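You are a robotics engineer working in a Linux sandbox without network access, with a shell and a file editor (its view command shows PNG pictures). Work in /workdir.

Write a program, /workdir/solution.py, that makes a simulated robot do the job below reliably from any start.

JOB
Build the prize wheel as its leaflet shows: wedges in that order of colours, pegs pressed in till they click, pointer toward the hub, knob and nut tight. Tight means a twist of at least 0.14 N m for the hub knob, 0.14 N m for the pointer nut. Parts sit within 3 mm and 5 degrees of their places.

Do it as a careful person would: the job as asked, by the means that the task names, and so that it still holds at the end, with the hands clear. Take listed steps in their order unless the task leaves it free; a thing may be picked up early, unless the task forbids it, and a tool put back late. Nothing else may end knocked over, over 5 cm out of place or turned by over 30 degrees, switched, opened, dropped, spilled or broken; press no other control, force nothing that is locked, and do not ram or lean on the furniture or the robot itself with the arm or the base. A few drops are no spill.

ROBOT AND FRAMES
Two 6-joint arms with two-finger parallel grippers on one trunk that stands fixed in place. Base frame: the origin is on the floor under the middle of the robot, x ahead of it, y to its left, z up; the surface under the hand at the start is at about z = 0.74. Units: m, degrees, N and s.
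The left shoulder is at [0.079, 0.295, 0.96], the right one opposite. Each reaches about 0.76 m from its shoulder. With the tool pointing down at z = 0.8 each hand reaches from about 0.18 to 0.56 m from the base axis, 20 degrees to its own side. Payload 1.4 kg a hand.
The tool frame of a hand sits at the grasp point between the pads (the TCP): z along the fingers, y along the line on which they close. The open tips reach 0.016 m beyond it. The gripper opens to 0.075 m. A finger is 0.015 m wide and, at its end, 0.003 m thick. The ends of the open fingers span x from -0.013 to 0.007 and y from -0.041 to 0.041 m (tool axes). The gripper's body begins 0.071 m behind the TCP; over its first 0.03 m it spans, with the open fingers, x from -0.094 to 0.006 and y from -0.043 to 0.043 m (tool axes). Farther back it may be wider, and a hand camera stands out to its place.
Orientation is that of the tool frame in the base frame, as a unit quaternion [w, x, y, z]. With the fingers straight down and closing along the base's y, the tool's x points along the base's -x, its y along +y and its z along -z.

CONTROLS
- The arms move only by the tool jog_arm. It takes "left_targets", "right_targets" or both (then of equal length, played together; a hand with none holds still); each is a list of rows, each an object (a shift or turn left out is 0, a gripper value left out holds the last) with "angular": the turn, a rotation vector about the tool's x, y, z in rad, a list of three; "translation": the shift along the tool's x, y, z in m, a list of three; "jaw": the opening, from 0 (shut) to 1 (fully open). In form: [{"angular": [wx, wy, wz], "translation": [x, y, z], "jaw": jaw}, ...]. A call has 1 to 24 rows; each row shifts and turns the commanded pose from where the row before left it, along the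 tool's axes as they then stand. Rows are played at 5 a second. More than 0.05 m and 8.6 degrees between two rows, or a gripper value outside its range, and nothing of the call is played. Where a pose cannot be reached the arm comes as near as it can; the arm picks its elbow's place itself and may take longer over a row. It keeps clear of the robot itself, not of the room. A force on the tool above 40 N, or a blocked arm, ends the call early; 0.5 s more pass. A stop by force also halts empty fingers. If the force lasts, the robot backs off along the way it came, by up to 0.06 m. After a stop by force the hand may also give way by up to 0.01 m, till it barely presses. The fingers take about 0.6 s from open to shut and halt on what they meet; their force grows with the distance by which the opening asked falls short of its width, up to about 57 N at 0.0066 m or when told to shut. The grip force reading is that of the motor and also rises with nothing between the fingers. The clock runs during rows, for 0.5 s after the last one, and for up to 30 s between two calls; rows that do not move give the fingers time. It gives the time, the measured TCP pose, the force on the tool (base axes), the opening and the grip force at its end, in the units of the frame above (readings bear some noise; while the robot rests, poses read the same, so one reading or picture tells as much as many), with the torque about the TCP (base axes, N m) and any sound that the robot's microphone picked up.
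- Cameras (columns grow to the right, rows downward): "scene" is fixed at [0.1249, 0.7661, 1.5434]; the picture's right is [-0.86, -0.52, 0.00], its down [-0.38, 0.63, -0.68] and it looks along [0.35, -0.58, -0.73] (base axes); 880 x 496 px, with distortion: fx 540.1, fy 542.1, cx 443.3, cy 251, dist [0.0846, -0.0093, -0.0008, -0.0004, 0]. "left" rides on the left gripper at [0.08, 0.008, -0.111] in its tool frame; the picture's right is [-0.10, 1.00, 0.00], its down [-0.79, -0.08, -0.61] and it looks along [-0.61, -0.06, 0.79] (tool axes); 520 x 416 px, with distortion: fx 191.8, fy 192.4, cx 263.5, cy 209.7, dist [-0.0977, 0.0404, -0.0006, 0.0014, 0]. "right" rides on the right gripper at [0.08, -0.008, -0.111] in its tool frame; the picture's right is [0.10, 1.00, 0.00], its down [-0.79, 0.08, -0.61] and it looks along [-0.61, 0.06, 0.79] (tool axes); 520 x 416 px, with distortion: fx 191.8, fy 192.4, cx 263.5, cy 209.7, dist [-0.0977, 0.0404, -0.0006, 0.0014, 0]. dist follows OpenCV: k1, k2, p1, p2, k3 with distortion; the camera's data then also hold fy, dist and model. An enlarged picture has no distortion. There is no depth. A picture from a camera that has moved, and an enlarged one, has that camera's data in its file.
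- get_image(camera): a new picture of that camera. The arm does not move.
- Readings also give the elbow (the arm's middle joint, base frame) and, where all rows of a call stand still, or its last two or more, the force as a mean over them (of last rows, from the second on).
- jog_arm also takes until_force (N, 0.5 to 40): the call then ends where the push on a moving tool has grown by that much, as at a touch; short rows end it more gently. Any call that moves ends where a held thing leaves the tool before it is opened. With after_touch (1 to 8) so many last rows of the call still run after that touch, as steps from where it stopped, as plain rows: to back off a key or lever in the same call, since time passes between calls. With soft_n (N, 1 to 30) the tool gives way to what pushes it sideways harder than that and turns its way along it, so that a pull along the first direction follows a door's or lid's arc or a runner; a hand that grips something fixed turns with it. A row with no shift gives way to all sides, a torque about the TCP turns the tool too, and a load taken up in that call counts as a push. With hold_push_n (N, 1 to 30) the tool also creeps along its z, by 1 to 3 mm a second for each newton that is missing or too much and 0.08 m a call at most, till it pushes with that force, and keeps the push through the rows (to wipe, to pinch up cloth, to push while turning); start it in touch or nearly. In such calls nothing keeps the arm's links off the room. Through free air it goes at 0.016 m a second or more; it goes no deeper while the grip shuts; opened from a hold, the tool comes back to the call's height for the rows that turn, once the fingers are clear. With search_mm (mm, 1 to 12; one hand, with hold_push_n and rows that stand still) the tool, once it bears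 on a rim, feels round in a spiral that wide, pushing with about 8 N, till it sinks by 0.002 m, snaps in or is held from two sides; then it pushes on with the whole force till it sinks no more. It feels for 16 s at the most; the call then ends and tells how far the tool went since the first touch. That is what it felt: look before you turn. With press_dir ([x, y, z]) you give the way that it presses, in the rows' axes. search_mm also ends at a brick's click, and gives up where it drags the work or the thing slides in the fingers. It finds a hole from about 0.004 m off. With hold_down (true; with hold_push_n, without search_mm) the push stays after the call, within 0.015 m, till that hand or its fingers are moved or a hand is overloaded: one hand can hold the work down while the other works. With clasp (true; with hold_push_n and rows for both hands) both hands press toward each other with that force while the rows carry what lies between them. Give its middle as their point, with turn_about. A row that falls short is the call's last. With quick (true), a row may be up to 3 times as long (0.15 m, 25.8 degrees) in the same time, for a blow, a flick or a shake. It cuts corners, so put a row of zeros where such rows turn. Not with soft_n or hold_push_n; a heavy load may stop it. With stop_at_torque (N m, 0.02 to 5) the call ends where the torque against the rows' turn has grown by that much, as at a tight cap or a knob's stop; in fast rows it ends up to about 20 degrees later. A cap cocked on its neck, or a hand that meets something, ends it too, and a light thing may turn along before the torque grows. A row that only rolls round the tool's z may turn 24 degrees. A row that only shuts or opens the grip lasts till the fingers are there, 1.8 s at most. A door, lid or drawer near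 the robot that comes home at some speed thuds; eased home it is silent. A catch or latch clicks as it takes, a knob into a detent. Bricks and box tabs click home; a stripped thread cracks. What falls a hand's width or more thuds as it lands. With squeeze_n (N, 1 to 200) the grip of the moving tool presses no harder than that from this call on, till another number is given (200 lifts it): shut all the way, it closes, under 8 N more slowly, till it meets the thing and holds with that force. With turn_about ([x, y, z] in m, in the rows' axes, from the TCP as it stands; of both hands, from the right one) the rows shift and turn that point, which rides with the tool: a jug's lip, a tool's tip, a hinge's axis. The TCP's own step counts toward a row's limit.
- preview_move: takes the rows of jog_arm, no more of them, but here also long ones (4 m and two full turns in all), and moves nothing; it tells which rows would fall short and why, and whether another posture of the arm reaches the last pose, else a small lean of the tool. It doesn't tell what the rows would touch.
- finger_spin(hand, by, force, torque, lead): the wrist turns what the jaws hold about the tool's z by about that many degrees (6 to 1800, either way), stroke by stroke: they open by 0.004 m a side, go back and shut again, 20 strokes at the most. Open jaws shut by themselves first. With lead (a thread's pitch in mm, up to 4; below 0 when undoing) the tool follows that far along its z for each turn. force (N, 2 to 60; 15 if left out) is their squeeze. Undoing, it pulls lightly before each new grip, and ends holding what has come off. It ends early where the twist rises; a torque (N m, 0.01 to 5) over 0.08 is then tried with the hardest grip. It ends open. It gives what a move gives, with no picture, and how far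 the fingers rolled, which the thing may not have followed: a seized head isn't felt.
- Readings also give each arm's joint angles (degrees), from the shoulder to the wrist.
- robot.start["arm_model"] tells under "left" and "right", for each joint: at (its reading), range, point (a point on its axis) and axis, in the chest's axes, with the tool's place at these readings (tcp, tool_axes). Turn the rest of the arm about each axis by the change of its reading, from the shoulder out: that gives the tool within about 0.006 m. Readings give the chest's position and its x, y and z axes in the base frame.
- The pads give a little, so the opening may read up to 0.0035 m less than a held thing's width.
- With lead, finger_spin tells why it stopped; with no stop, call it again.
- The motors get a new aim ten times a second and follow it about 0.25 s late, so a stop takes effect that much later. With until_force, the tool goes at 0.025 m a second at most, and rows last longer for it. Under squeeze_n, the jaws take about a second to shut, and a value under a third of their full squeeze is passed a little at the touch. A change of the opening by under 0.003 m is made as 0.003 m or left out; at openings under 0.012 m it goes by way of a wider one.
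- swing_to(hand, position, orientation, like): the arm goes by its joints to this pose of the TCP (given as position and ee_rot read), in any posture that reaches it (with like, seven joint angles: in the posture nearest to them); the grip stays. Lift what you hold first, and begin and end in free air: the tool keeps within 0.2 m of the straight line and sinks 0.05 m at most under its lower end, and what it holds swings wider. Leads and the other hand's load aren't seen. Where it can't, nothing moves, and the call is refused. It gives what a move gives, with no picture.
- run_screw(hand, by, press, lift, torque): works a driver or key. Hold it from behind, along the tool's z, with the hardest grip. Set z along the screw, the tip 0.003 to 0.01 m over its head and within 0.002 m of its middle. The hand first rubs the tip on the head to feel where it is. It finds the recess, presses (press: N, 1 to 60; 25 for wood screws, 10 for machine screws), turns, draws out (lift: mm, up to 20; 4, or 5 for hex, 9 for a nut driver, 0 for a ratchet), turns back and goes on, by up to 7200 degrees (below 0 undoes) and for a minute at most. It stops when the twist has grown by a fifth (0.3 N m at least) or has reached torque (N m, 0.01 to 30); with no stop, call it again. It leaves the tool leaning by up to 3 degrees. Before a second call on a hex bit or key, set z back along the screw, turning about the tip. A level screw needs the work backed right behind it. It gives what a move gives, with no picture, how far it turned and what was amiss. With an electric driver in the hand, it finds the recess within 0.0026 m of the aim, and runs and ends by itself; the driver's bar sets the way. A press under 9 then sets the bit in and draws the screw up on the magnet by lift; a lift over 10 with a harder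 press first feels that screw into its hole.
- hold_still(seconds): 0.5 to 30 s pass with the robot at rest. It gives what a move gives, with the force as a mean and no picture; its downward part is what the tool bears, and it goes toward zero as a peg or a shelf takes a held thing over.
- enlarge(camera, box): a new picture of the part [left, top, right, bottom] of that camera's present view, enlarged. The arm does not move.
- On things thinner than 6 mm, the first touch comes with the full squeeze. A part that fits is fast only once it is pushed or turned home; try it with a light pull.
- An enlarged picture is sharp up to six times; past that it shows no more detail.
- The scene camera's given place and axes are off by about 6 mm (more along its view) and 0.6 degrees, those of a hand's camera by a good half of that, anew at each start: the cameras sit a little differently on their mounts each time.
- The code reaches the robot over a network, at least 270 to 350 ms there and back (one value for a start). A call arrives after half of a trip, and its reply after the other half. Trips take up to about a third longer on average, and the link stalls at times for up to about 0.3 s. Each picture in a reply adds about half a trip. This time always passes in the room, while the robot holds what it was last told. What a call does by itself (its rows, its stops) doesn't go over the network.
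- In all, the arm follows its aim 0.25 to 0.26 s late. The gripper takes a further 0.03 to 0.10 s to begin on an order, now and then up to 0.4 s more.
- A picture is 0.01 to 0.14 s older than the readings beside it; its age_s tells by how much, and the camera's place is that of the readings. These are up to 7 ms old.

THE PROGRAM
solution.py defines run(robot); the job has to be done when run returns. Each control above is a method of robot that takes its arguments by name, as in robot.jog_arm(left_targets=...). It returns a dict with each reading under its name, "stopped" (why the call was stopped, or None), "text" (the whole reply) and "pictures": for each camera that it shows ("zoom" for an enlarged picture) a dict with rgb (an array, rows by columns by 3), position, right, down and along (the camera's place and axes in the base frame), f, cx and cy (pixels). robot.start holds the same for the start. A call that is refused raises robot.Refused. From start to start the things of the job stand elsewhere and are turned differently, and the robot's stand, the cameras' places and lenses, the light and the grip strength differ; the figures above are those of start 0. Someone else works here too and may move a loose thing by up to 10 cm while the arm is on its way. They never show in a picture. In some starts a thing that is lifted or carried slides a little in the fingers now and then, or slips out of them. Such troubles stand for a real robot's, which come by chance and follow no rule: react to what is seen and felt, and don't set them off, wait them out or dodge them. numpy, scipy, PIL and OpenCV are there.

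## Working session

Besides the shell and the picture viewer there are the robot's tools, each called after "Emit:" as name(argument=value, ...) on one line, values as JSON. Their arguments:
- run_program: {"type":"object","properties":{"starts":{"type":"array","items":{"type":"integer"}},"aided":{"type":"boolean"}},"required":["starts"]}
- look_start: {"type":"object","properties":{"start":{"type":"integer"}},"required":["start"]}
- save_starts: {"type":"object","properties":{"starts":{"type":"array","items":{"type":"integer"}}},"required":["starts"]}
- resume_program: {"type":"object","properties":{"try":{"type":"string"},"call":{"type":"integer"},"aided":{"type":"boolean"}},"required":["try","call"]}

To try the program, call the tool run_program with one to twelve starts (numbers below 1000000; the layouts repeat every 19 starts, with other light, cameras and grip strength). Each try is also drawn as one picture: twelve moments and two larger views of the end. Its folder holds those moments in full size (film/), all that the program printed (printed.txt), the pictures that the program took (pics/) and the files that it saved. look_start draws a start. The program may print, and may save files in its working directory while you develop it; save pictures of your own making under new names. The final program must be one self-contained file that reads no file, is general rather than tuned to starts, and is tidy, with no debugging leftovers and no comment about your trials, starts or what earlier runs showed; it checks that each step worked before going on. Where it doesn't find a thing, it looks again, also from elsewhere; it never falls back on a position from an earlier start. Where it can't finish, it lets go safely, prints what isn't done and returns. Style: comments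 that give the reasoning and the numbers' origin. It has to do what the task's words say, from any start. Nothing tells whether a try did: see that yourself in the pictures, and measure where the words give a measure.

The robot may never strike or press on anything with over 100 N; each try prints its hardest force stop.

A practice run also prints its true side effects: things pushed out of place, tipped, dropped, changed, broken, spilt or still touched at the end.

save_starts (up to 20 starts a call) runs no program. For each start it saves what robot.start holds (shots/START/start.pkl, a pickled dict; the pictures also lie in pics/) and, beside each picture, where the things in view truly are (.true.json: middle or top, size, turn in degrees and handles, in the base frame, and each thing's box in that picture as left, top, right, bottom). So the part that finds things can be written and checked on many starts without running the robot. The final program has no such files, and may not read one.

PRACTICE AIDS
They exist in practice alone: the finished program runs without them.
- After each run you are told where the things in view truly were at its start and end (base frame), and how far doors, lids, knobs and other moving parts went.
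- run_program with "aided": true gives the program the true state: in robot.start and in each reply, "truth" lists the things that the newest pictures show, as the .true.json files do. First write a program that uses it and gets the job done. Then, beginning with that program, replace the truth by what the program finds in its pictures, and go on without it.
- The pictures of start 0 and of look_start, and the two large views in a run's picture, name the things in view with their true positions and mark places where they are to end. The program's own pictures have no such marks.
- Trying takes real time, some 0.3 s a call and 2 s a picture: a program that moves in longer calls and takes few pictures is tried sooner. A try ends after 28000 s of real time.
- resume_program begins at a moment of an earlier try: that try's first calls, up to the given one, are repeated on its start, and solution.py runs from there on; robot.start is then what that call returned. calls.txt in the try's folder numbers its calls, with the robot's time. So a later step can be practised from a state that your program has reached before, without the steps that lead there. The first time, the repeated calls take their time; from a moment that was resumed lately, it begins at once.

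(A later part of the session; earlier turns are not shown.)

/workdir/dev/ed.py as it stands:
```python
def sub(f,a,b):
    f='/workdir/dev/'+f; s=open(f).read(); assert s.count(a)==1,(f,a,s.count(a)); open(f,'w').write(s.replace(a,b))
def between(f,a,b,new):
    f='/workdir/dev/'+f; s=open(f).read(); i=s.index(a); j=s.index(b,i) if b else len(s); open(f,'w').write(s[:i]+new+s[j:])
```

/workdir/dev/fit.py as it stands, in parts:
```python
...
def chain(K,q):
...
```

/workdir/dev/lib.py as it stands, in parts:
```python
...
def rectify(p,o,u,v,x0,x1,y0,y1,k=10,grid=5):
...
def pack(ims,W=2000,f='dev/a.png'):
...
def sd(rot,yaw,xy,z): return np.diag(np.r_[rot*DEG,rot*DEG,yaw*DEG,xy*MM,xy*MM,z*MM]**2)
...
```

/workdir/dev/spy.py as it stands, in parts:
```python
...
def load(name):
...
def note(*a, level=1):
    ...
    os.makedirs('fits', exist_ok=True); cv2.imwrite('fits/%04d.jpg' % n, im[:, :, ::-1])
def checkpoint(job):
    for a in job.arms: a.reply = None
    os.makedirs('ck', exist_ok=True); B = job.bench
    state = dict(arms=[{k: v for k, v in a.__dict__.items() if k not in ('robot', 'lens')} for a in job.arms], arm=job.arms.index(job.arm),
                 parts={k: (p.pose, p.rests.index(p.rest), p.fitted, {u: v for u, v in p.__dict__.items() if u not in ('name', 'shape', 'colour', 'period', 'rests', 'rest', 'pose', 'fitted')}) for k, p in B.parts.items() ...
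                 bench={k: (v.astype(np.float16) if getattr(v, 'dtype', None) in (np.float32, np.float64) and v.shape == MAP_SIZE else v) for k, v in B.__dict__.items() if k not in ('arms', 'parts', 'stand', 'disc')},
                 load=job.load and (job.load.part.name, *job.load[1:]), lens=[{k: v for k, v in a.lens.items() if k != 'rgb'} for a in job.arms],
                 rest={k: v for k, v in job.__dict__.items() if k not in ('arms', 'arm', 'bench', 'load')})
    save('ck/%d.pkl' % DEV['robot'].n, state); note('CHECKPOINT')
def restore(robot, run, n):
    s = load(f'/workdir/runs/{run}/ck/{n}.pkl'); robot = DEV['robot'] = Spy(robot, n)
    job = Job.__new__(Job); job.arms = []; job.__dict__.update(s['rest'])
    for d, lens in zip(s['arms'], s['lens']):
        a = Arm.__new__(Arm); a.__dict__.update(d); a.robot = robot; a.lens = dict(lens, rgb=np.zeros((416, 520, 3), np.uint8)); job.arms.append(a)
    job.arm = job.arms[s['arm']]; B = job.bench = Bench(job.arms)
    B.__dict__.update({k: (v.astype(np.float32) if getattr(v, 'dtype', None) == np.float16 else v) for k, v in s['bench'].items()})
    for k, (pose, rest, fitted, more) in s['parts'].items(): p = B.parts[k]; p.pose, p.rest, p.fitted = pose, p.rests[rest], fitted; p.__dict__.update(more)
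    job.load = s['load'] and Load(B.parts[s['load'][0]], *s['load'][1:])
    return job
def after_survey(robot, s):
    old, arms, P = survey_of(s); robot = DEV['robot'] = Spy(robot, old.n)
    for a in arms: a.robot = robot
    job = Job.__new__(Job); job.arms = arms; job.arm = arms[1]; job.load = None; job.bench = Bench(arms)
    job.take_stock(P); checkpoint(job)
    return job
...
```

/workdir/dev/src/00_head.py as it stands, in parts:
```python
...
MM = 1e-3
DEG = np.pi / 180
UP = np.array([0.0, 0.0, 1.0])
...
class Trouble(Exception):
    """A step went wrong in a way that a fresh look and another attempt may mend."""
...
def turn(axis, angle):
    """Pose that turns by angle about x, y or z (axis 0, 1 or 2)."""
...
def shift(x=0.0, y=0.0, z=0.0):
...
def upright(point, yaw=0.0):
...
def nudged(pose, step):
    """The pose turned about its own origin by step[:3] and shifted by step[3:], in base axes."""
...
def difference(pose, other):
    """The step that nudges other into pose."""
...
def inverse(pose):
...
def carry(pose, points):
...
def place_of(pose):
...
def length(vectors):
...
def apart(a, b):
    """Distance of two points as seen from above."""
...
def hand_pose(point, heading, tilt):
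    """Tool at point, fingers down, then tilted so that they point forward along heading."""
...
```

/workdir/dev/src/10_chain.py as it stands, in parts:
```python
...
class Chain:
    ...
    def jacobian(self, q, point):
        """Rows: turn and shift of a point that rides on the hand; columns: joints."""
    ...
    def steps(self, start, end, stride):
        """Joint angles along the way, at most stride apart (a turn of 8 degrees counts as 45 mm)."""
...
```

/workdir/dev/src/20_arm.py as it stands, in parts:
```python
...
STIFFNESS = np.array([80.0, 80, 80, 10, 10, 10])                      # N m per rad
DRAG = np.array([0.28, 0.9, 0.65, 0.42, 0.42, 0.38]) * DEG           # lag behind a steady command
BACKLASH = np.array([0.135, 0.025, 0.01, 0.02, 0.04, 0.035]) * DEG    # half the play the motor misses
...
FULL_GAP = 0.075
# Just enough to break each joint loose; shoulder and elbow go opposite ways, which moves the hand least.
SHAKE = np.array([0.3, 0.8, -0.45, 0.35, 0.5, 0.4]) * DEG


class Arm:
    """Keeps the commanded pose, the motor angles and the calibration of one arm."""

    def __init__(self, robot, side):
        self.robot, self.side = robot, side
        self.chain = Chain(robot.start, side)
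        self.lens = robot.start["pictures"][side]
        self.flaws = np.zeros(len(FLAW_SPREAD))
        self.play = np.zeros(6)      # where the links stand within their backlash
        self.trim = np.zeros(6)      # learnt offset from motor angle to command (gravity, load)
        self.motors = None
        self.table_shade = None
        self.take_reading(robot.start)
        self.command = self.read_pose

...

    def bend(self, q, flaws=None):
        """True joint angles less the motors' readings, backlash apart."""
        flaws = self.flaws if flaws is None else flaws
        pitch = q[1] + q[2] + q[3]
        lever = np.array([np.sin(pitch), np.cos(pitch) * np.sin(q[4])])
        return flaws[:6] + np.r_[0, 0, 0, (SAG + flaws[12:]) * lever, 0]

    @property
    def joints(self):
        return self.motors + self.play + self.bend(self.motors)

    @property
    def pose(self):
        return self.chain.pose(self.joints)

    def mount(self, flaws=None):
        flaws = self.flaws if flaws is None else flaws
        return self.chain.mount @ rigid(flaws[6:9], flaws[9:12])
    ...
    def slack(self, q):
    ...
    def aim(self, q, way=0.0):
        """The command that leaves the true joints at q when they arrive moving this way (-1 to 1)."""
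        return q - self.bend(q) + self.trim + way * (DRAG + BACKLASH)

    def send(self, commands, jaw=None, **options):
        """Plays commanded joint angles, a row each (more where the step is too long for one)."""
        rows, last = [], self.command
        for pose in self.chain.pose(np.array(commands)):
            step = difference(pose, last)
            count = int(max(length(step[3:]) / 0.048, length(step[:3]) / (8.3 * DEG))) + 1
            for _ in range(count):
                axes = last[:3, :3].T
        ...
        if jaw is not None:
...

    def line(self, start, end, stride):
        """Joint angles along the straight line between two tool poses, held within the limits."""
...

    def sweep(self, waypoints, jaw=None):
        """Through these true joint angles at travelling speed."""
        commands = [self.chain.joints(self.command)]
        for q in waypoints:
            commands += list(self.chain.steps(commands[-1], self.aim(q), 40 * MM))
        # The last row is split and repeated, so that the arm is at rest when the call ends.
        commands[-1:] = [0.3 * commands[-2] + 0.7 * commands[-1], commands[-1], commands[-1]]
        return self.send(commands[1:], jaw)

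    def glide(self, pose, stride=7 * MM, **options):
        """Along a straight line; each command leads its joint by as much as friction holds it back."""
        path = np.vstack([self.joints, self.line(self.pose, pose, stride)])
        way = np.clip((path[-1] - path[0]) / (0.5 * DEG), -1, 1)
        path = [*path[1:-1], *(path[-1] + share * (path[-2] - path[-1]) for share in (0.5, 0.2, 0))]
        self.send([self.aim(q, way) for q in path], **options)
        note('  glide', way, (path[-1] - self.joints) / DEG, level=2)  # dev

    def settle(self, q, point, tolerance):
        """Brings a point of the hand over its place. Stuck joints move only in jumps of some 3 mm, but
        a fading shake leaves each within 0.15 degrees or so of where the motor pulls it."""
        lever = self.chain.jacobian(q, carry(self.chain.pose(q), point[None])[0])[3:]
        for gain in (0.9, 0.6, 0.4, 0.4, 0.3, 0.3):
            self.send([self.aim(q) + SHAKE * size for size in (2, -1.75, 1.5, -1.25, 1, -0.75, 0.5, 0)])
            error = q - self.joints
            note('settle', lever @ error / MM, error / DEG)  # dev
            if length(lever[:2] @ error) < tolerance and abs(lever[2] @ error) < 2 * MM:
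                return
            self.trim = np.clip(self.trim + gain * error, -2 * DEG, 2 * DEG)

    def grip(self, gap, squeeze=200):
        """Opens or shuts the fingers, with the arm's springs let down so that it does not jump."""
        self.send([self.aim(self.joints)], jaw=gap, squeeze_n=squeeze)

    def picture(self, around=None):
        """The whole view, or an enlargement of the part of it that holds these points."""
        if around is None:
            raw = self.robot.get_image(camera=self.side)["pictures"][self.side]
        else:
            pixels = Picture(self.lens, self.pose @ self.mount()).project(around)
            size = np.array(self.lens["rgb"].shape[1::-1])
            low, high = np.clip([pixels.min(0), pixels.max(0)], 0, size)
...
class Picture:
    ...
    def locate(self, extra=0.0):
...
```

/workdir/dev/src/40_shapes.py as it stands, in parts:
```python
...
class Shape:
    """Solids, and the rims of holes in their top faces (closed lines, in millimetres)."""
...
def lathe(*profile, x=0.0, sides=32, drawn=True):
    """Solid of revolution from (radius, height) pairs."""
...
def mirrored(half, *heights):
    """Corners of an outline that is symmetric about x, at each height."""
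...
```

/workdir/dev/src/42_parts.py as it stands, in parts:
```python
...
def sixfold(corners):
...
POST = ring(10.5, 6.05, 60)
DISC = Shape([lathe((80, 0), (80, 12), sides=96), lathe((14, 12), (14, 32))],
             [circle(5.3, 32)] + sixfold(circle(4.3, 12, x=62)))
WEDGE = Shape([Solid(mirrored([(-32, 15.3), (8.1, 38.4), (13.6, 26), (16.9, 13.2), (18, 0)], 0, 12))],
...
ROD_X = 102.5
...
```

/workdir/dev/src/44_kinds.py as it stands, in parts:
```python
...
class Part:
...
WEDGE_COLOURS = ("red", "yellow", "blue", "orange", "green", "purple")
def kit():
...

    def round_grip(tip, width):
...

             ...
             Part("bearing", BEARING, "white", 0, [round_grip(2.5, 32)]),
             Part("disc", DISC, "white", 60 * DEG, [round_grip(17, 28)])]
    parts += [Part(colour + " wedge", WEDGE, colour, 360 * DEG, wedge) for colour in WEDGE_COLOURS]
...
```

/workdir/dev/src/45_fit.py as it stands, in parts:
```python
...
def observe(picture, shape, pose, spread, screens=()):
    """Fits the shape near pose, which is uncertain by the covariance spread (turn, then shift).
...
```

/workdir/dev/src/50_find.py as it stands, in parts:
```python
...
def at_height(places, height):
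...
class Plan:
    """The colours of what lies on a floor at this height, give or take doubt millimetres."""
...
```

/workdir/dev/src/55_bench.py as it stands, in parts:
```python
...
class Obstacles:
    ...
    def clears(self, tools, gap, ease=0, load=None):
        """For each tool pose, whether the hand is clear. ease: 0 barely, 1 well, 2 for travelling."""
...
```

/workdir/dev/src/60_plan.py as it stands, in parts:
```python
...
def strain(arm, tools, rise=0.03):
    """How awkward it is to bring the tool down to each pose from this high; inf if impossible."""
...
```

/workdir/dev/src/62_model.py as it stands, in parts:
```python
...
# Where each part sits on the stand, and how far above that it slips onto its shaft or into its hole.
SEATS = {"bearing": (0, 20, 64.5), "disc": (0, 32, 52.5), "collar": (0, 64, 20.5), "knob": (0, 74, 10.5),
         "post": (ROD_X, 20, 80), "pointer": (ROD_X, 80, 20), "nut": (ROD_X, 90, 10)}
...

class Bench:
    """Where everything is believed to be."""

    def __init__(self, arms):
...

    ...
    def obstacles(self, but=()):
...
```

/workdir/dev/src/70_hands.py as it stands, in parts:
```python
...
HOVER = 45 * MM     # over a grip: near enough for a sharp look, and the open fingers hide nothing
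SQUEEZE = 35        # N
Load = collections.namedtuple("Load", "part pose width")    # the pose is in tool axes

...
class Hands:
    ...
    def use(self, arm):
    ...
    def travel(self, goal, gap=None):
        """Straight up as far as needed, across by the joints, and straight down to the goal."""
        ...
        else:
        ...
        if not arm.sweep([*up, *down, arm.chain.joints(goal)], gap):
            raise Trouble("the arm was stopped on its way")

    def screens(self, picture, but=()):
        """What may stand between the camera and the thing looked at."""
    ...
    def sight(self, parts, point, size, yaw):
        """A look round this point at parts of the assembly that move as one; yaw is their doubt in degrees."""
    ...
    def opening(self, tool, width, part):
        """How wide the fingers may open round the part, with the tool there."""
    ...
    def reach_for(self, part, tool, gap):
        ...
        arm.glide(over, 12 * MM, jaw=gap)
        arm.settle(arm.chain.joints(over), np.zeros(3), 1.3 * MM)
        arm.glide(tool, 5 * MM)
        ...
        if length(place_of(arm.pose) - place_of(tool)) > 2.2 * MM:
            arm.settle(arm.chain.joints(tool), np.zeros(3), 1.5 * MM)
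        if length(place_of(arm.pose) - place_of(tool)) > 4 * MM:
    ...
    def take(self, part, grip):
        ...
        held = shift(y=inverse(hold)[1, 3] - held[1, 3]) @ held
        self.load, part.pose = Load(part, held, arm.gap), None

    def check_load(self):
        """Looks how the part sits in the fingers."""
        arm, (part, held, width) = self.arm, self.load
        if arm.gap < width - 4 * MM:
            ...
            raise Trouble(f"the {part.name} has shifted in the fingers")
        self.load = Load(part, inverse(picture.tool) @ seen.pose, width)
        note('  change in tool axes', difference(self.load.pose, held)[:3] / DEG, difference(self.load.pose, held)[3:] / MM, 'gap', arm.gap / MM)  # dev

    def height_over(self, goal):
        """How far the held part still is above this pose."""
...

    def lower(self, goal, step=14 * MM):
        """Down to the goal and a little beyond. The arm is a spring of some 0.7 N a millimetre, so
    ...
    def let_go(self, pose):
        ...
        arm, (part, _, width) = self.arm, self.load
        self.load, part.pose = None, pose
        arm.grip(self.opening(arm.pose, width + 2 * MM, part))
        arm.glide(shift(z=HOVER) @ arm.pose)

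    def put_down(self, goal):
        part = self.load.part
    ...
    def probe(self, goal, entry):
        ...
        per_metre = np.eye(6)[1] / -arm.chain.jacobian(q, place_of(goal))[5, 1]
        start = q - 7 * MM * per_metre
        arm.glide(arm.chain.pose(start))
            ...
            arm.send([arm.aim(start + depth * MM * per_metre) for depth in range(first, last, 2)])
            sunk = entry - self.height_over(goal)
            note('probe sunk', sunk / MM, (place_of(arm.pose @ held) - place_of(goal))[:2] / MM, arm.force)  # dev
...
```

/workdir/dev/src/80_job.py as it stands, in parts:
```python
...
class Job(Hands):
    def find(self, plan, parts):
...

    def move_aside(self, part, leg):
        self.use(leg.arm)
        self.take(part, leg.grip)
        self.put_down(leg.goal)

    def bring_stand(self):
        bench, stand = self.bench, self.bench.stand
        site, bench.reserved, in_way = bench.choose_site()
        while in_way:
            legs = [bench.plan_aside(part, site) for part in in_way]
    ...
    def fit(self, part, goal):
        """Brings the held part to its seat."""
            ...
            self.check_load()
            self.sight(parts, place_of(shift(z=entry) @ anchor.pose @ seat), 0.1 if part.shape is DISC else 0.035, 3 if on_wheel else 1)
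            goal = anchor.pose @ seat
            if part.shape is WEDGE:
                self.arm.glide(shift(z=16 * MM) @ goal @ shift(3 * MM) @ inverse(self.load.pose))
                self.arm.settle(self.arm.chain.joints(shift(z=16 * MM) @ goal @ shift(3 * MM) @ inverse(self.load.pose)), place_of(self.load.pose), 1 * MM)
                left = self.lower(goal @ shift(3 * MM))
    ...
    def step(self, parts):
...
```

```bash
cd /workdir; cat runs/022_start1/log.txt; cat > dev/t.py <<'EOF'
exec(open('dev/lib.py').read())
r,arms,out=load('runs/013_start1/geo.pkl');I=[]
for a in arms: a.table_shade=0
for p in out['disc'][:1]+out['disc'][2:3]:
    p.locate();pose=upright([.596,.203,-.003],154*DEG)
    for k in range(2): pose=observe(p,DISC,pose,sd(1,12 if k==0 else 1,6,2),[(p.hand,p.tool)]).pose
    for j in (0,2):
      T=pose@turn(2,(30+60*j)*DEG)
      I.append(rectify(p,carry(T,np.array([[0,0,.017]]))[0],T[:3,0],T[:3,1],20,90,-10,10,k=11))
    T=pose;I.append(rectify(p,carry(T,np.array([[0,0,.015]]))[0],T[:3,0],T[:3,1],20,40,-10,10,k=11))
pack(I,1800)
EOF
python dev/t.py
```

```text
#136 0 now     mean [ 0.16  0.52 -0.36 -0.11  0.11] sd [0.16 0.2  0.06 0.07 0.07] [1.1 0.2 1.0]
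#144 0 big7    mean [ 0.15  0.48 -0.34 -0.19 -0.01] sd [0.11 0.16 0.08 0.07 0.13] [0.8 0.2 0.5]
#152 0 big11   mean [-0.05  0.77 -0.49 -0.17  0.11] sd [0.12 0.12 0.08 0.04 0.09] [0.5 0.2 0.2]
#160 0 big11b  mean [ 0.02  0.71 -0.46 -0.23  0.08] sd [0.11 0.13 0.16 0.1  0.12] [0.5 0.2 0.3]
#168 0 big15   mean [-0.01  0.77 -0.58 -0.22  0.13] sd [0.07 0.12 0.11 0.08 0.05] [0.5 0.2 0.4]
#177 8 now     mean [-0.57  1.48 -0.98 -0.15  0.15] sd [0.31 1.   0.49 0.08 0.12] [0.7 0.4 3.5]
#185 8 big7    mean [-0.75  1.69 -0.98 -0.11  0.15] sd [0.2  0.42 0.16 0.09 0.12] [0.6 0.4 2.0]
#193 8 big11   mean [-0.67  1.32 -0.69 -0.13  0.19] sd [0.31 0.85 0.42 0.08 0.08] [0.9 0.4 2.3]
#201 8 big11b  mean [-0.69  1.83 -1.03 -0.21  0.2 ] sd [0.28 0.59 0.28 0.08 0.12] [0.6 0.3 2.8]
#209 8 big15   mean [-0.73  1.59 -0.79 -0.16  0.24] sd [0.26 0.7  0.43 0.08 0.11] [0.6 0.1 3.7]
#218 35 now     mean [-0.27  0.91 -0.33 -0.01  0.21] sd [0.25 0.64 0.34 0.1  0.11] [1.0 0.3 3.6]
#226 35 big7    mean [-0.19  0.81 -0.31 -0.01  0.23] sd [0.15 0.28 0.11 0.12 0.15] [0.8 0.4 1.5]
#234 35 big11   mean [-0.4   1.2  -0.42 -0.06  0.32] sd [0.23 0.46 0.33 0.07 0.1 ] [0.6 0.1 2.2]
#242 35 big11b  mean [-0.58  1.48 -0.62 -0.02  0.32] sd [0.27 0.56 0.36 0.08 0.09] [0.5 0.2 1.5]
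#250 35 big15   mean [-0.4   1.43 -0.71  0.01  0.26] sd [0.29 0.41 0.26 0.09 0.06] [0.5 0.2 2.7]
#259 62 now     mean [ 0.22  0.3  -0.05  0.3   0.36] sd [0.13 0.17 0.19 0.14 0.08] [1.0 0.6 1.7]
#267 62 big7    mean [ 0.19  0.43 -0.27  0.2   0.31] sd [0.09 0.17 0.22 0.16 0.1 ] [0.7 0.4 0.7]
#275 62 big11   mean [ 0.12  0.46 -0.24  0.09  0.26] sd [0.12 0.13 0.17 0.09 0.06] [0.7 0.3 1.2]
#283 62 big11b  mean [ 0.25  0.44 -0.44  0.18  0.24] sd [0.08 0.11 0.14 0.13 0.07] [0.4 0.4 0.8]
#291 62 big15   mean [ 0.18  0.53 -0.49  0.24  0.31] sd [0.1  0.1  0.22 0.09 0.06] [0.6 0.3 0.6]
#291 END
```

View /workdir/dev/a.png

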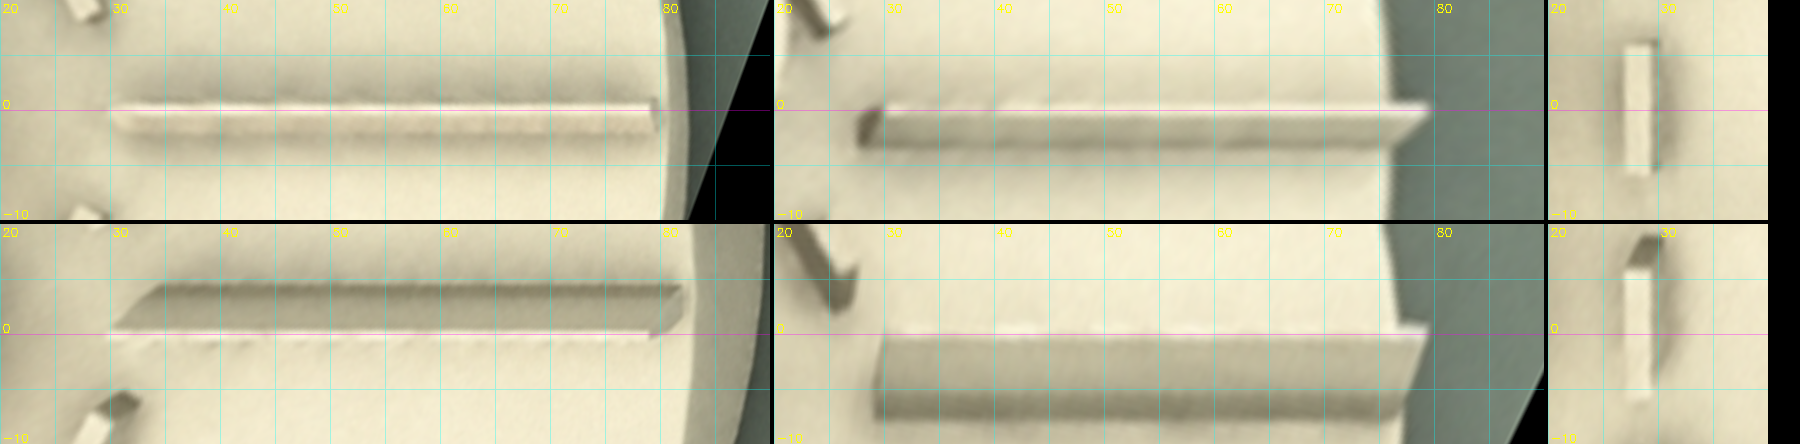

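```bash
cd /workdir; cat > dev/e.py <<'EOF'
exec(open('/workdir/dev/ed.py').read())
between('src/20_arm.py','# Just enough to break','\n\nclass Arm','''# Just enough to break each joint loose; shoulder and elbow go opposite ways, which moves the hand least.
# The heading joint is left out: after a shake there is no telling where it stands within its play.
SHAKE = np.outer(np.r_[np.linspace(2, 0.5, 11) * (-1) ** np.arange(11), 0], [0, 1, -0.7, -0.45, 0.45, 0.4]) * DEG
''')
sub('src/20_arm.py',"        self.trim = np.zeros(6)      # learnt offset from motor angle to command (gravity, load)\n",
"""        self.trim = np.zeros(6)      # learnt turn and shift by which the hand sags under its command
        self.tip = np.zeros(3)       # the point of the hand, or of its load, that has to be exact
""")
sub('src/20_arm.py',"return q - self.bend(q) + self.trim + way * (DRAG + BACKLASH)","return q - self.bend(q) + way * (DRAG + BACKLASH)")
sub('src/20_arm.py',"            step = difference(pose, last)\n","            step = difference(nudged(pose, self.trim), last)\n")
sub('src/20_arm.py',"DRAG = np.array([0.28, 0.9, 0.65, 0.42, 0.42, 0.38])","DRAG = np.array([0.2, 0.75, 0.55, 0.38, 0.4, 0.38])")
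between('src/20_arm.py','    def sweep(self','    def grip(self','''    def sweep(self, waypoints, jaw=None):
        """Through these true joint angles at travelling speed."""
        commands = [self.aim(self.joints)]
        for q in waypoints:
            commands += list(self.chain.steps(commands[-1], self.aim(q), 40 * MM))
        # The last row is split and repeated, so that the arm is at rest when the call ends.
        commands[-1:] = [0.3 * commands[-2] + 0.7 * commands[-1], commands[-1], commands[-1]]
        return self.send(commands[1:], jaw)

    def spare_heading(self, path):
        """The same places for the tip, with the heading joint left where it is if the wrist can
        make up for that. Its play is 2 mm at the hand, and does no harm as long as it rests."""
        stay = self.joints[0] - path[:, :1]
        if np.abs(stay).max() > 0.7 * DEG:
            return path
        effect = self.chain.jacobian(path[-1], carry(self.chain.pose(path[-1]), self.tip[None])[0])
        effect[:3] *= 0.01
        return path + stay * np.r_[1, -np.linalg.lstsq(effect[:, 1:], effect[:, 0], rcond=None)[0]]

    def glide(self, pose, stride=7 * MM, **options):
        """Along a straight line; each command leads its joint by as much as friction holds it back."""
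        path = np.vstack([self.joints, self.spare_heading(self.line(self.pose, pose, stride))])
        way = np.clip((path[-1] - path[0]) / (0.5 * DEG), -1, 1)
        path = [*path[1:-1], *(path[-1] + share * (path[-2] - path[-1]) for share in (0.5, 0.2, 0))]
        self.send([self.aim(q, way) for q in path], **options)
        note('  glide', way, (path[-1] - self.joints) / DEG, level=2)  # dev

    def settle(self, pose, tolerance):
        """Brings the tip over its place. Stuck joints move only in jumps of some 3 mm, but a fading
        shake leaves each within 0.15 degrees or so of where its motor pulls it."""
        for gain in (0.85, 0.6, 0.4, 0.4, 0.3, 0.3):
            q = self.spare_heading(self.chain.joints(pose)[None])[0]
            self.send(self.aim(q, np.eye(6)[0] * np.sign(np.round(q[0] - self.joints[0], 4))) + SHAKE)
            sag = difference(self.chain.pose(np.r_[self.joints[0], q[1:]]), self.pose)
            limit = np.repeat([2 * DEG, 15 * MM], 3)
            self.trim = np.clip(self.trim + gain * sag, -limit, limit)
            miss = (carry(self.pose, self.tip[None]) - carry(pose, self.tip[None]))[0]
            note('settle', miss / MM, 'trim', self.trim[:3] / DEG, self.trim[3:] / MM, level=1 + (tolerance > .005))  # dev
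            if length(miss[:2]) < tolerance and abs(miss[2]) < 1.5 * MM + tolerance:
                return

''')
sub('src/42_parts.py',"DISC = Shape([lathe((80, 0), (80, 12), sides=96), lathe((14, 12), (14, 32))],\n",
"RIB = carry(turn(2, 30 * DEG), mirrored([(30, 0.45), (79, 0.45)], 12, 17))\nDISC = Shape([lathe((80, 0), (80, 12), sides=96), lathe((14, 12), (14, 32)), *map(Solid, sixfold(RIB))],\n")
sub('src/44_kinds.py',"[round_grip(17, 28)]","[round_grip(19, 28)]")
between('src/62_model.py','SEATS = {','\n\nclass Bench','''SEATS = {"bearing": (0, 20.8, 63.7), "disc": (0, 32.8, 51.7), "collar": (0, 64.8, 19.7), "knob": (0, 74.8, 9.7),
         "post": (ROD_X, 20.3, 79.7), "pointer": (ROD_X, 80.3, 19.7), "nut": (ROD_X, 90.3, 9.7)}
WEDGE_SEAT, WEDGE_ENTRY, PEG_SEAT, PEG_ENTRY = 12 * MM, 12 * MM, 3 * MM, 21 * MM    # over the disc's underside
''')
sub('src/70_hands.py','''            raise Trouble("the arm was stopped on its way")
''','''            raise Trouble("the arm was stopped on its way")
        arm.settle(goal, 10 * MM)
''')
sub('src/70_hands.py',"arm.settle(arm.chain.joints(over), np.zeros(3), 1.3 * MM)","arm.settle(over, 1.5 * MM)")
sub('src/70_hands.py',"arm.settle(arm.chain.joints(tool), np.zeros(3), 1.5 * MM)","arm.settle(tool, 1.5 * MM)")
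sub('src/70_hands.py',"        self.load = Load(part, inverse(picture.tool) @ seen.pose, width)\n","        self.load = Load(part, inverse(picture.tool) @ seen.pose, width)\n        arm.tip = place_of(self.load.pose)\n")
sub('src/70_hands.py',"        self.load, part.pose = None, pose\n","        self.load, part.pose, arm.tip = None, pose, np.zeros(3)\n")
between('src/70_hands.py',"        start = q - 7 * MM * per_metre","            sunk = entry",'''        start = arm.chain.pose(q - 7 * MM * per_metre)
        arm.glide(start)
        arm.settle(start, 0.8 * MM)
        start = arm.spare_heading(arm.chain.joints(start)[None])[0]
        # Friction takes up to 11 mm of the command; what is left pushes with 7 N at the most.
        for first, last in ((8, 21), (22, 25), (26, 29)):
            arm.send([arm.aim(start + depth * MM * per_metre) for depth in range(first, last, 2)])
''')
sub('src/80_job.py',"""                self.arm.settle(self.arm.chain.joints(shift(z=16 * MM) @ goal @ shift(3 * MM) @ inverse(self.load.pose)), place_of(self.load.pose), 1 * MM)""",
"""                self.arm.settle(shift(z=16 * MM) @ goal @ shift(3 * MM) @ inverse(self.load.pose), 1 * MM)""")
sub('src/80_job.py',"""            self.sight(parts, place_of(shift(z=entry) @ anchor.pose @ seat), 0.1 if part.shape is DISC else 0.035, 3 if on_wheel else 1)
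""","""            if on_wheel or part.shape is DISC:
                self.sight(parts, place_of(bench.stand.pose) + 0.045 * UP, np.array([0.08, 0.08, 0.03]), 4 if on_wheel else 1)
            else:
                self.sight(parts, place_of(shift(z=entry) @ anchor.pose @ seat), 0.035, 1)
""")
sub('spy.py',"a.robot = robot; a.lens","a.robot = robot; a.tip = d.get('tip', np.zeros(3)); a.trim = a.trim * ('tip' in d); a.lens")
sub('spy.py',"    for a in arms: a.robot = robot\n    job =","    for a in arms: a.robot = robot; a.tip = np.zeros(3)\n    job =")
EOF
python dev/e.py
cat > dev/x4.py <<'EOF'
def main(robot):
    job = restore(robot, '019_start1', 127); P = job.bench.parts
    job.step([P['disc']]); job.step([P[c + ' wedge'] for c in WEDGE_COLOURS]); job.step([P['peg 2']])
EOF
python dev/build.py dev/spy.py dev/x4.py
```

```text
(no output)
```

Emit:
resume_program(try="019_start1", call=127)

```text
start 1: the program ran to its end; ended at 726 s after 210 calls; force stops 0; side effects: none; picture: runs/023_start1/film.png
truly, at the start (base frame, m): wheel stand middle [0.54, -0.081, 0.79], turned -90.0 degrees; thrust bearing middle [0.303, 0.042, 0.746], turned 5.0 degrees; wheel disc middle [0.596, 0.203, 0.756], turned 154.0 degrees; prize wedge middle [0.563, -0.271, 0.746], turned 106.0 degrees; prize wedge middle [0.349, -0.373, 0.746], turned 12.0 degrees; prize wedge middle [0.439, -0.36, 0.746], turned 18.0 degrees; prize wedge middle [0.34, -0.266, 0.746], turned -167.0 degrees; prize wedge middle [0.536, -0.399, 0.746], turned -113.0 degrees; prize wedge middle [0.429, -0.255, 0.746], turned -175.0 degrees; hub collar middle [0.355, -0.189, 0.745], turned 147.0 degrees; pointer post middle [0.388, -0.066, 0.77], turned 37.0 degrees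; pointer middle [0.429, 0.139, 0.745], turned -164.0 degrees; wheel peg middle [0.327, -0.04, 0.747], turned 144.0 degrees; wheel peg middle [0.557, 0.063, 0.747], turned 164.0 degrees; wheel peg middle [0.414, 0.249, 0.747], turned 85.0 degrees; wheel peg middle [0.4, -0.167, 0.747], turned 159.0 degrees
truly, at the end (base frame, m): wheel stand middle [0.493, -0.119, 0.79], turned -86.0 degrees; thrust bearing middle [0.492, -0.093, 0.767], turned -52.0 degrees; wheel disc middle [0.492, -0.093, 0.789], turned 122.0 degrees; prize wedge middle [0.463, -0.046, 0.791], turned 122.0 degrees; prize wedge middle [0.437, -0.094, 0.791], turned -178.0 degrees; prize wedge middle [0.466, -0.141, 0.791], turned -119.0 degrees; prize wedge middle [0.52, -0.139, 0.791], turned -58.0 degrees; prize wedge middle [0.547, -0.091, 0.791], turned 3.0 degrees; prize wedge middle [0.517, -0.044, 0.791], turned 62.0 degrees; hub collar middle [0.355, -0.189, 0.745], turned 147.0 degrees; pointer post middle [0.388, -0.066, 0.77], turned 37.0 degrees; pointer middle [0.429, 0.139, 0.745], turned -164.0 degrees; wheel peg middle [0.327, -0.04, 0.747], turned 144.0 degrees; wheel peg middle [0.557, 0.063, 0.747], turned 164.0 degrees; wheel peg middle [0.47, 0.211, 0.747], turned -113.0 degrees; wheel peg middle [0.509, -0.328, 0.747], turned 7.0 degrees
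failed
```

```bash
cd /workdir; grep -v '~\|change in' runs/023_start1/log.txt | cut -c1-100 | sed 's/ trim.*//' | awk '{printf "%s; ", $0} /CHECK/{print ""}'
```

```text
#127 PLAN disc left cost 0.85 final True tilt 31.21; #132 spot disc q 0.69 merit 0.62 [-0.1 0.1 -0.0] [1.0 -0.3 0.8]; #134 settle [-1.4 0.1 -1.1]; #135 reach disc [0.8 -0.3 3.9]; #136 settle [2.8 -0.7 2.0]; #137 settle [-0.4 0.2 1.5]; #138 gap 26.80 of 28.00; #141 held disc q 0.64 merit 0.00 [-0.2 -0.0 -0.1] [1.0 0.7 -0.3]; #142 sight stand q 0.56 merit 0.00 [-0.9 -0.2 -0.1] [0.8 -0.7 -0.9]; #144 settle [-1.1 1.8 -7.6]; #145 settle [0.5 -0.1 0.2]; #146 probe sunk 2.61 [-1.0 0.9] [2.5 -1.9 -0.7]; #147 probe sunk 6.14 [-1.3 1.4] [1.8 -0.6 0.1]; #148 lower 45.56 -> 30.40 [-1.2 -0.1] [1.9 -1.3 -0.6]; #149 lower 30.40 -> 21.84 [-1.0 -0.2] [0.6 -0.7 -0.2]; #150 lower 21.84 -> 12.68 [-0.7 -0.3] [2.1 -1.3 -0.5]; #151 lower 12.68 -> 7.12 [-0.6 -0.4] [1.6 -2.7 0.5]; #152 lower 7.12 -> 6.76 [-0.5 -0.4] [-3.8 4.0 -0.8]; #156 held disc q 0.66 merit 0.00 [-0.0 0.0 0.0] [0.0 -0.0 -0.0]; #157 sight stand q 0.52 merit 0.00 [0.4 -0.1 -0.2] [-1.4 -0.7 0.9]; #159 settle [-0.7 0.5 -0.8]; #160 settle [-1.3 1.2 -3.4]; #161 settle [-0.6 0.4 0.1]; #162 probe sunk 2.42 [0.0 -0.1] [1.8 -1.2 0.5]; #163 probe sunk 5.41 [-1.0 0.7] [-0.9 0.8 0.0]; #164 lower 46.29 -> 32.35 [-0.3 0.3] [1.0 -1.3 -0.6]; #165 lower 32.35 -> 21.29 [-0.2 0.4] [-2.2 1.2 0.2]; #166 lower 21.29 -> 11.97 [0.0 0.2] [0.5 -0.8 -0.4]; #167 lower 11.97 -> 7.13 [0.3 -0.0] [-2.7 1.4 0.3]; #168 lower 7.13 -> 3.08 [-0.1 0.2] [-7.4 6.1 0.5]; #169 lower 3.08 -> 2.57 [0.0 0.1] [-3.3 2.6 -1.1]; #173 held disc q 0.66 merit 0.00 [-0.0 0.1 -0.0] [-0.0 -0.0 -0.0]; #174 sight stand q 0.50 merit 0.00 [-0.1 0.1 0.0] [0.2 -0.2 -0.4]; #176 settle [-0.5 0.4 -1.2]; #177 probe sunk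 3.85 [-1.8 1.3] [-0.6 0.0 -1.1]; #178 probe sunk 4.24 [-1.8 1.3] [-0.7 0.3 0.1]; #179 lower 47.46 -> 36.12 [-0.9 0.5] [-1.4 0.4 -0.8]; #180 lower 36.12 -> 26.80 [-0.7 0.5] [-0.4 -0.5 -0.7]; #181 lower 26.80 -> 18.93 [-0.2 0.2] [-5.2 5.7 -0.6]; #182 lower 18.93 -> 11.56 [-0.0 0.0] [-1.7 0.9 -0.5]; #183 lower 11.56 -> 10.40 [-0.0 0.0] [-0.9 0.2 1.3]; #187 held disc q 0.66 merit 0.00 [-0.1 -0.1 -0.0] [0.0 -0.0 0.0]; #188 sight stand q 0.50 merit 0.00 [0.1 -0.1 0.0] [-0.4 0.0 0.3]; #190 settle [0.5 -0.0 0.4]; #191 probe sunk 4.16 [-1.0 1.0] [-3.8 3.2 -1.4]; #192 lower 47.54 -> 31.93 [-0.8 1.0] [-1.0 1.0 -0.4]; #193 lower 31.93 -> 20.22 [-0.5 0.8] [0.7 -0.2 -0.4]; #194 lower 20.22 -> 11.10 [-0.6 0.8] [0.0 0.1 0.8]; #195 lower 11.10 -> 1.78 [-0.2 0.5] [0.1 -0.2 -0.8]; #196 lower 1.78 -> 1.32 [-0.2 0.5] [-1.9 2.1 -0.2]; #199 spot disc q 0.70 merit 0.68 [-0.0 0.0 -0.5] [-1.1 0.3 1.3]; #199 CHECKPOINT; 
#199 PLAN red wedge right cost 0.77 final True tilt 8.19; #206 spot red wedge q 0.86 merit 0.84 [0.0 -0.1 -0.2] [1.4 -0.5 0.4]; #208 settle [-1.8 0.2 -0.9]; #209 settle [0.9 0.3 0.0]; #210 reach red wedge [0.4 0.2 0.5]; #211 gap 49.00 of 50.00; #214 held red wedge q 0.75 merit 0.00 [-0.0 0.2 0.1] [3.0 0.6 0.2]; #215 sight disc q 0.68 merit 0.00 [0.2 0.0 -0.6] [-0.5 1.3 -0.2]; #217 settle [0.0 -0.1 1.7]; #218 lower 17.72 -> 5.90 [-0.2 -0.4] [-3.9 -2.5 1.2]; #219 lower 5.90 -> -0.84 [0.5 0.0] [1.2 -0.5 2.2]; #220 wedge in [10.0 2.6 -1.5 0.7 -0.5 -0.1]; #223 spot red wedge q 0.85 merit 0.82 [-0.2 0.3 0.3] [0.1 -0.1 0.5]; #223 CHECKPOINT; 
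#223 PLAN yellow wedge right cost 1.00 final True tilt 0.60; #226 spot yellow wedge q 0.91 merit 0.90 [-0.0 0.1 0.1] [-0.1 -0.3 -0.3]; #228 settle [-0.6 0.8 -0.1]; #229 reach yellow wedge [0.0 0.2 0.0]; #230 gap 49.00 of 50.00; #234 held yellow wedge q 0.80 merit 0.00 [0.1 -0.2 -0.2] [1.1 -1.1 -0.7]; #235 sight disc q 0.69 merit 0.00 [0.1 -0.0 0.3] [0.2 0.9 0.1]; #237 settle [-0.4 -0.8 0.2]; #238 lower 16.18 -> 3.30 [-1.4 -1.4] [-2.4 -1.6 2.1]; #239 lower 3.30 -> -0.88 [-0.1 -0.6] [0.8 0.1 1.9]; #240 wedge in [-4.1 6.5 0.0 1.5 0.4 0.9]; #243 spot yellow wedge q 0.92 merit 0.91 [-0.2 0.1 0.2] [-0.3 -0.5 0.4]; #243 CHECKPOINT; 
#243 PLAN orange wedge right cost 1.06 final True tilt 7.96; #247 spot orange wedge q 0.84 merit 0.81 [-0.3 0.2 0.1] [-0.1 0.1 -0.6]; #249 settle [1.4 0.3 0.5]; #250 reach orange wedge [-0.5 0.1 -0.8]; #251 gap 49.10 of 50.00; #255 held orange wedge q 0.71 merit 0.00 [-0.2 0.2 -0.6] [-0.1 -1.8 -1.0]; #256 sight disc q 0.71 merit 0.00 [-0.0 0.1 0.2] [-0.1 -0.3 0.1]; #258 settle [-1.3 -0.8 -0.4]; #259 settle [0.1 -0.5 -1.1]; #260 lower 14.85 -> 3.55 [0.9 0.1] [0.7 -0.2 2.1]; #261 lower 3.55 -> -0.24 [0.9 0.1] [-0.6 -0.7 1.4]; #262 wedge in [-2.1 -5.2 -1.0 0.2 0.3 0.2]; #265 spot orange wedge q 0.84 merit 0.81 [-0.3 -0.2 -0.2] [-0.1 -0.5 0.3]; #265 CHECKPOINT; 
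#265 PLAN green wedge right cost 1.51 final True tilt 23.96; #268 spot green wedge q 0.79 merit 0.77 [-0.3 -0.2 0.2] [0.7 -0.2 0.1]; #270 settle [0.4 -0.4 0.5]; #271 reach green wedge [0.7 -0.4 1.4]; #272 gap 48.80 of 50.00; #276 held green wedge q 0.73 merit 0.00 [-0.1 -0.2 0.3] [1.4 0.1 -0.1]; #277 sight disc q 0.72 merit 0.00 [-0.0 0.1 -0.6] [0.2 0.3 0.3]; #279 settle [1.5 0.8 3.6]; #280 settle [1.2 0.7 3.6]; #281 settle [0.4 -0.4 -1.0]; #282 lower 14.99 -> -0.87 [-1.1 -1.0] [5.9 1.6 1.6]; #283 wedge in [22.3 -12.4 0.3 1.1 -0.4 0.1]; #286 spot green wedge q 0.86 merit 0.80 [0.2 -0.5 -0.8] [0.2 -1.7 0.3]; #286 CHECKPOINT; 
#286 PLAN purple wedge right cost 2.17 final True tilt 15.87; #289 spot purple wedge q 0.83 merit 0.81 [0.3 0.4 -0.3] [0.3 0.5 -0.0]; #291 settle [-1.8 -0.1 -0.1]; #292 settle [0.8 -0.2 0.6]; #293 reach purple wedge [0.2 -0.3 -0.4]; #294 gap 48.80 of 50.00; #298 held purple wedge q 0.66 merit 0.00 [0.2 -0.3 -0.2] [-0.1 -1.2 -0.4]; #299 sight disc q 0.65 merit 0.00 [-0.1 -0.1 -2.0] [-0.8 -0.5 -0.3]; #301 settle [2.0 0.4 2.2]; #302 settle [0.2 -1.3 -0.1]; #303 settle [-1.8 -1.2 -3.3]; #304 settle [0.6 -0.4 -0.9]; #305 lower 15.09 -> 1.30 [-0.2 -0.3] [1.1 0.6 0.5]; #306 lower 1.30 -> 0.57 [0.9 -0.2] [3.1 1.7 0.9]; #307 wedge in [23.6 -4.4 -2.5 -0.0 -0.7 0.3]; #310 spot purple wedge q 0.87 merit 0.82 [-0.4 -0.1 -0.4] [-0.0 -0.3 0.5]; #310 CHECKPOINT; 
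#310 PLAN blue wedge right cost 3.41 final True tilt 7.93; #314 spot blue wedge q 0.90 merit 0.86 [-0.0 0.1 0.1] [-0.1 0.7 0.2]; #316 settle [-2.2 -0.1 0.6]; #317 settle [-0.2 -0.7 0.6]; #318 reach blue wedge [-0.3 -0.4 0.1]; #319 gap 49.00 of 50.00; #323 held blue wedge q 0.76 merit 0.00 [0.7 0.3 -0.1] [-0.5 -1.4 -0.4]; #324 sight disc q 0.70 merit 0.00 [-0.0 0.0 -0.3] [0.0 0.2 -0.4]; #326 settle [0.3 -0.8 -1.2]; #327 lower 14.77 -> 1.76 [-0.1 -0.3] [1.0 -0.2 1.4]; #328 lower 1.76 -> -1.66 [0.4 -0.7] [-3.2 0.2 2.3]; #329 wedge in [-2.4 8.3 -2.3 0.3 -0.4 0.1]; #332 spot blue wedge q 0.84 merit 0.77 [-0.0 -0.1 0.2] [0.8 -0.5 0.3]; #332 CHECKPOINT; 
#332 PLAN peg 2 left cost 5.19 final False tilt 0.05; #337 spot peg 2 q 0.02 merit 0.00 [-0.0 -0.1 2.7] [-6.6 -5.3 -0.2]; #337 Traceback (most recent call last):;   File "solution.py", line 1822, in run;     try: main(robot);   File "solution.py", line 1829, in main;     job.step([P['disc']]); job.step([P[c + ' wedge'] for c in WEDGE_COLOURS]); job.step([P['peg 2']];   File "solution.py", line 1741, in step;     self.take(part, leg.grip);   File "solution.py", line 1523, in take;     raise Trouble(f"the {part.name} is not where it was"); <run_path>.Trouble: the peg 2 is not where it was; ; #337 END; 
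```

```bash
cd /workdir; awk -F'[# ]' '$2>=129 && $2<=153' runs/023_start1/log.txt | cut -c1-110; python - <<'EOF'
exec(open('dev/lib.py').read())
s=load('runs/023_start1/ck/199.pkl');a=s['arms'][0];print(a['motors']/DEG,a['chain'].slack(a['motors'])/DEG,a['chain'].crook/DEG,a['chain'].limits/DEG,a['chain'].upper,a['chain'].fore,a['chain'].wrist,a['chain'].tool,a['chain'].base)
EOF
```

```text
#129 ~ settle [0.7 -0.7 -2.1] trim [-0.1 0.0 0.1] [-0.9 0.1 1.8]
#129 ~ travel left ease 2 floor 0.04
#131 ~ settle [-2.2 0.6 -4.2] trim [-0.2 -0.4 0.2] [1.9 -0.5 3.6]
#132 spot disc q 0.69 merit 0.62 [-0.1 0.1 -0.0] [1.0 -0.3 0.8]
#133 ~   glide [0.0 1.0 1.0 -1.0 0.1 -0.5] [0.0 0.1 0.4 -0.8 0.0 0.1]
#134 settle [-1.4 0.1 -1.1] trim [-0.1 -0.5 0.1] [3.1 -0.6 4.5]
#135 ~   glide [0.0 1.0 1.0 -1.0 -0.1 0.2] [0.0 0.3 0.3 -0.5 -0.0 0.1]
#135 reach disc [0.8 -0.3 3.9]
#136 settle [2.8 -0.7 2.0] trim [-0.0 -0.4 0.0] [0.6 -0.0 2.9]
#137 settle [-0.4 0.2 1.5] trim [-0.1 -0.3 0.1] [0.9 -0.1 2.0]
#138 gap 26.80 of 28.00
#138 ~ travel left ease 2 floor 0.16
#140 ~ settle [-3.7 4.0 -8.4] trim [-1.1 -1.2 0.1] [4.1 -3.5 9.1]
#141 held disc q 0.64 merit 0.00 [-0.2 -0.0 -0.1] [1.0 0.7 -0.3]
#141   change in tool axes [0.1 -0.1 0.0] [-0.1 1.2 0.3] gap 26.70
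#142 sight stand q 0.56 merit 0.00 [-0.9 -0.2 -0.1] [0.8 -0.7 -0.9]
#143 ~   glide [0.0 -1.0 1.0 -1.0 0.5 -0.4] [0.0 -1.0 0.7 -1.0 -0.1 -0.2]
#144 settle [-1.1 1.8 -7.6] trim [-1.7 -1.7 0.1] [4.7 -4.6 15.0]
#145 settle [0.5 -0.1 0.2] trim [-1.7 -1.7 0.0] [4.4 -4.6 14.9]
#146 probe sunk 2.61 [-1.0 0.9] [2.5 -1.9 -0.7]
#147 probe sunk 6.14 [-1.3 1.4] [1.8 -0.6 0.1]
#148 ~   glide [0.0 1.0 1.0 -1.0 0.2 0.1] [0.0 0.3 -1.0 0.7 -0.2 0.1]
#148 lower 45.56 -> 30.40 [-1.2 -0.1] [1.9 -1.3 -0.6]
#149 ~   glide [0.0 1.0 1.0 -1.0 -0.4 0.1] [0.0 1.0 -0.8 0.2 -0.2 0.1]
#149 lower 30.40 -> 21.84 [-1.0 -0.2] [0.6 -0.7 -0.2]
#150 ~   glide [0.0 1.0 0.4 -1.0 -0.3 0.1] [0.0 0.8 -0.5 0.0 -0.2 0.1]
#150 lower 21.84 -> 12.68 [-0.7 -0.3] [2.1 -1.3 -0.5]
#151 ~   glide [0.0 1.0 0.9 -1.0 -0.3 0.1] [0.0 1.4 -0.9 0.1 -0.1 0.1]
#151 lower 12.68 -> 7.12 [-0.6 -0.4] [1.6 -2.7 0.5]
#152 ~   glide [0.0 1.0 -1.0 -0.7 -0.3 0.1] [0.0 1.5 -0.6 -0.3 -0.1 0.1]
#152 lower 7.12 -> 6.76 [-0.5 -0.4] [-3.8 4.0 -0.8]
#153 ~   glide [0.0 -1.0 -1.0 1.0 -0.7 0.2] [0.0 0.5 0.1 0.0 -0.3 0.1]
#153 ~ travel left ease 2 floor 0.16
[-41.876  54.866  53.221  36.314   2.688   0.967] 27.449253671380568 13.77217393966978 [[-173.  -88.    2.  -88.  -88. -118.]
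 [ 148.  118.  175.   88.   88.  118.]] 0.2640184273871807 0.2522000198255345 0.07407136375864509 [ 0.044 -0.     0.166] [0.06 0.3  0.96]
```

```bash
cd /workdir; cat > dev/e.py <<'EOF'
exec(open('/workdir/dev/ed.py').read())
between('src/20_arm.py','    def glide(self','        note(','''    def give(self, push):
        """How far the joints yield when the tip pushes down with this force."""
        return -push * self.chain.jacobian(self.joints, carry(self.pose, self.tip[None])[0])[5] / STIFFNESS

    def glide(self, pose, stride=7 * MM, push=0.0, **options):
        """Along a straight line; each command leads its joint by as much as friction holds it back."""
        path = np.vstack([self.joints, self.spare_heading(self.line(self.pose, pose, stride))])
        path[1:] += self.give(push)
        way = np.clip((path[-1] - path[0]) / (0.5 * DEG), -1, 1)
        path = [*path[1:-1], *(path[-1] + share * (path[-2] - path[-1]) for share in (0.5, 0.2, 0))]
        self.send([self.aim(q, way) for q in path], **options)
''')
sub('src/20_arm.py',"limit = np.repeat([2 * DEG, 15 * MM], 3)","limit = np.repeat([4 * DEG, 25 * MM], 3)")
between('src/70_hands.py','    def lower(self','    def put_down','''    def lower(self, goal):
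        """Down to the goal in steps so short that the soft arm cannot push hard; where the part
        sticks, with a few newtons more. Returns the height that is left."""
        arm, tool, push = self.arm, goal @ inverse(self.load.pose), 0.0
        while push < 7:
            before = self.height_over(goal)
            arm.glide(shift(z=max(before - 16 * MM, -3 * MM)) @ tool, 5 * MM, push)
            left = self.height_over(goal)
            note('lower', before / MM, '->', left / MM, 'push', push, (place_of(arm.pose @ self.load.pose) - place_of(goal))[:2] / MM, arm.force[2])  # dev
            if left < 1.2 * MM:
                break
            if before - left < min(5 * MM, 0.5 * before):
                push += 3
        return left

    def let_go(self, pose):
        """Leaves the held part at this pose and draws the hand up."""
        arm, load = self.arm, self.load
        self.load, load.part.pose, arm.tip, arm.trim = None, pose, np.zeros(3), load.trim
        arm.grip(self.opening(arm.pose, load.width + 2 * MM, load.part))
        arm.glide(shift(z=HOVER) @ arm.pose)

''')
sub('src/70_hands.py','"part pose width")    # the pose is in tool axes','"part pose width trim")    # pose in tool axes; the trim without it')
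sub('src/70_hands.py',"Load(part, held, arm.gap), None","Load(part, held, arm.gap, arm.trim), None")
sub('src/70_hands.py',"arm, (part, held, width) = self.arm, self.load","arm, (part, held, width, _) = self.arm, self.load")
sub('src/70_hands.py',"self.load = Load(part, inverse(picture.tool) @ seen.pose, width)","self.load = self.load._replace(pose=inverse(picture.tool) @ seen.pose)")
sub('src/70_hands.py','''            part.pose = None
            raise Trouble(f"the {part.name} is not where it was")''','''            part.lose()
            raise Trouble(f"the {part.name} is not where it was")''')
sub('src/70_hands.py','''    def screens(self''','''    def look_round(self, point, size, count=3):
        """Pictures of a place from several sides, as steep as the arm allows."""
        arm, pictures = self.arm, []
        sides, slants = np.mgrid[-60:61:20, 5:66:10].reshape(2, -1) * DEG
        heading = np.arctan2(*(point - arm.chain.base)[1::-1])
        # The fingers hide the middle of the view; it is free 15 degrees off the tool's axis.
        sight = np.array([-np.sin(15 * DEG), 0, np.cos(15 * DEG)])
        tools = (hand_pose(point, heading + sides, slants - 15 * DEG)
                 @ shift(*(-max(0.24, 2.2 * size) * sight - place_of(arm.mount()))))
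        tools = np.vstack([shift(z=rise) @ tools for rise in (0.0, 0.04)])
        worth = np.exp(-strain(arm, tools, 0.0)) * self.bench.obstacles().clears(tools, FULL_GAP, 2)
        while len(pictures) < count and worth.max() > 0:
            tool = tools[worth.argmax()]
            self.travel(tool, FULL_GAP)
            pictures.append(arm.picture(point + size * np.array([[1, 0, 0], [-1, 0, 0], [0, 1, 0], [0, -1, 0]])))
            eyes = place_of(tools @ arm.mount())
            worth *= np.minimum(length(eyes - place_of(tool @ arm.mount())) / 0.15, 1) ** 2
        return pictures

    def screens(self''')
sub('src/44_kinds.py','''
    @property
    def footing''','''        self.last_seen = None

    def lose(self, place=None):
        self.last_seen = place_of(self.pose) if place is None else place
        self.pose, self.fitted = None, False

    @property
    def footing''')
sub('src/80_job.py','''    def move_aside(''','''    def search(self, part):
        self.use(min(self.arms, key=lambda arm: apart(arm.chain.base, part.last_seen) - 0.1 * (arm is self.arm)))
        self.find(Plan(self.look_round(at_height(part.last_seen, 0.0), 0.13)), [part])
        note('SEARCH', part.name, part.pose is not None and place_of(part.pose) / MM)  # dev

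    def move_aside(''')
between('src/80_job.py','''            self.use(leg.arm)
            self.take(part, leg.grip)
            self.fit''','            checkpoint','''            self.use(leg.arm)
            try:
                self.take(part, leg.grip)
            except Trouble:
                self.search(part)
                continue
            self.fit(part, leg.goal) if leg.final else self.put_down(leg.goal)
''')
EOF
python dev/e.py
cat > dev/log.sh <<'EOF'
# usage: log.sh run [from] [to] [exclude regex]
awk -F'[# ]' -v a=${2:-0} -v b=${3:-99999} '!/^#/ || ($2>=a && $2<=b)' /workdir/runs/$1*/log.txt | grep -v "~\|change in${4:+\|$4}" | sed 's/ trim.*//; s/ merit 0.00//' | cut -c1-150 | awk '{printf "%s; ", $0} /CHECK/{print ""} END{print ""}' | sed 's/; #[0-9]* /; /g'
EOF
cat > dev/x4.py <<'EOF'
def main(robot):
    job = restore(robot, '023_start1', 332); P = job.bench.parts
    job.step([P['peg 2']]); job.step([P['peg 1']])
EOF
python dev/build.py dev/spy.py dev/x4.py
```

```text
(no output)
```

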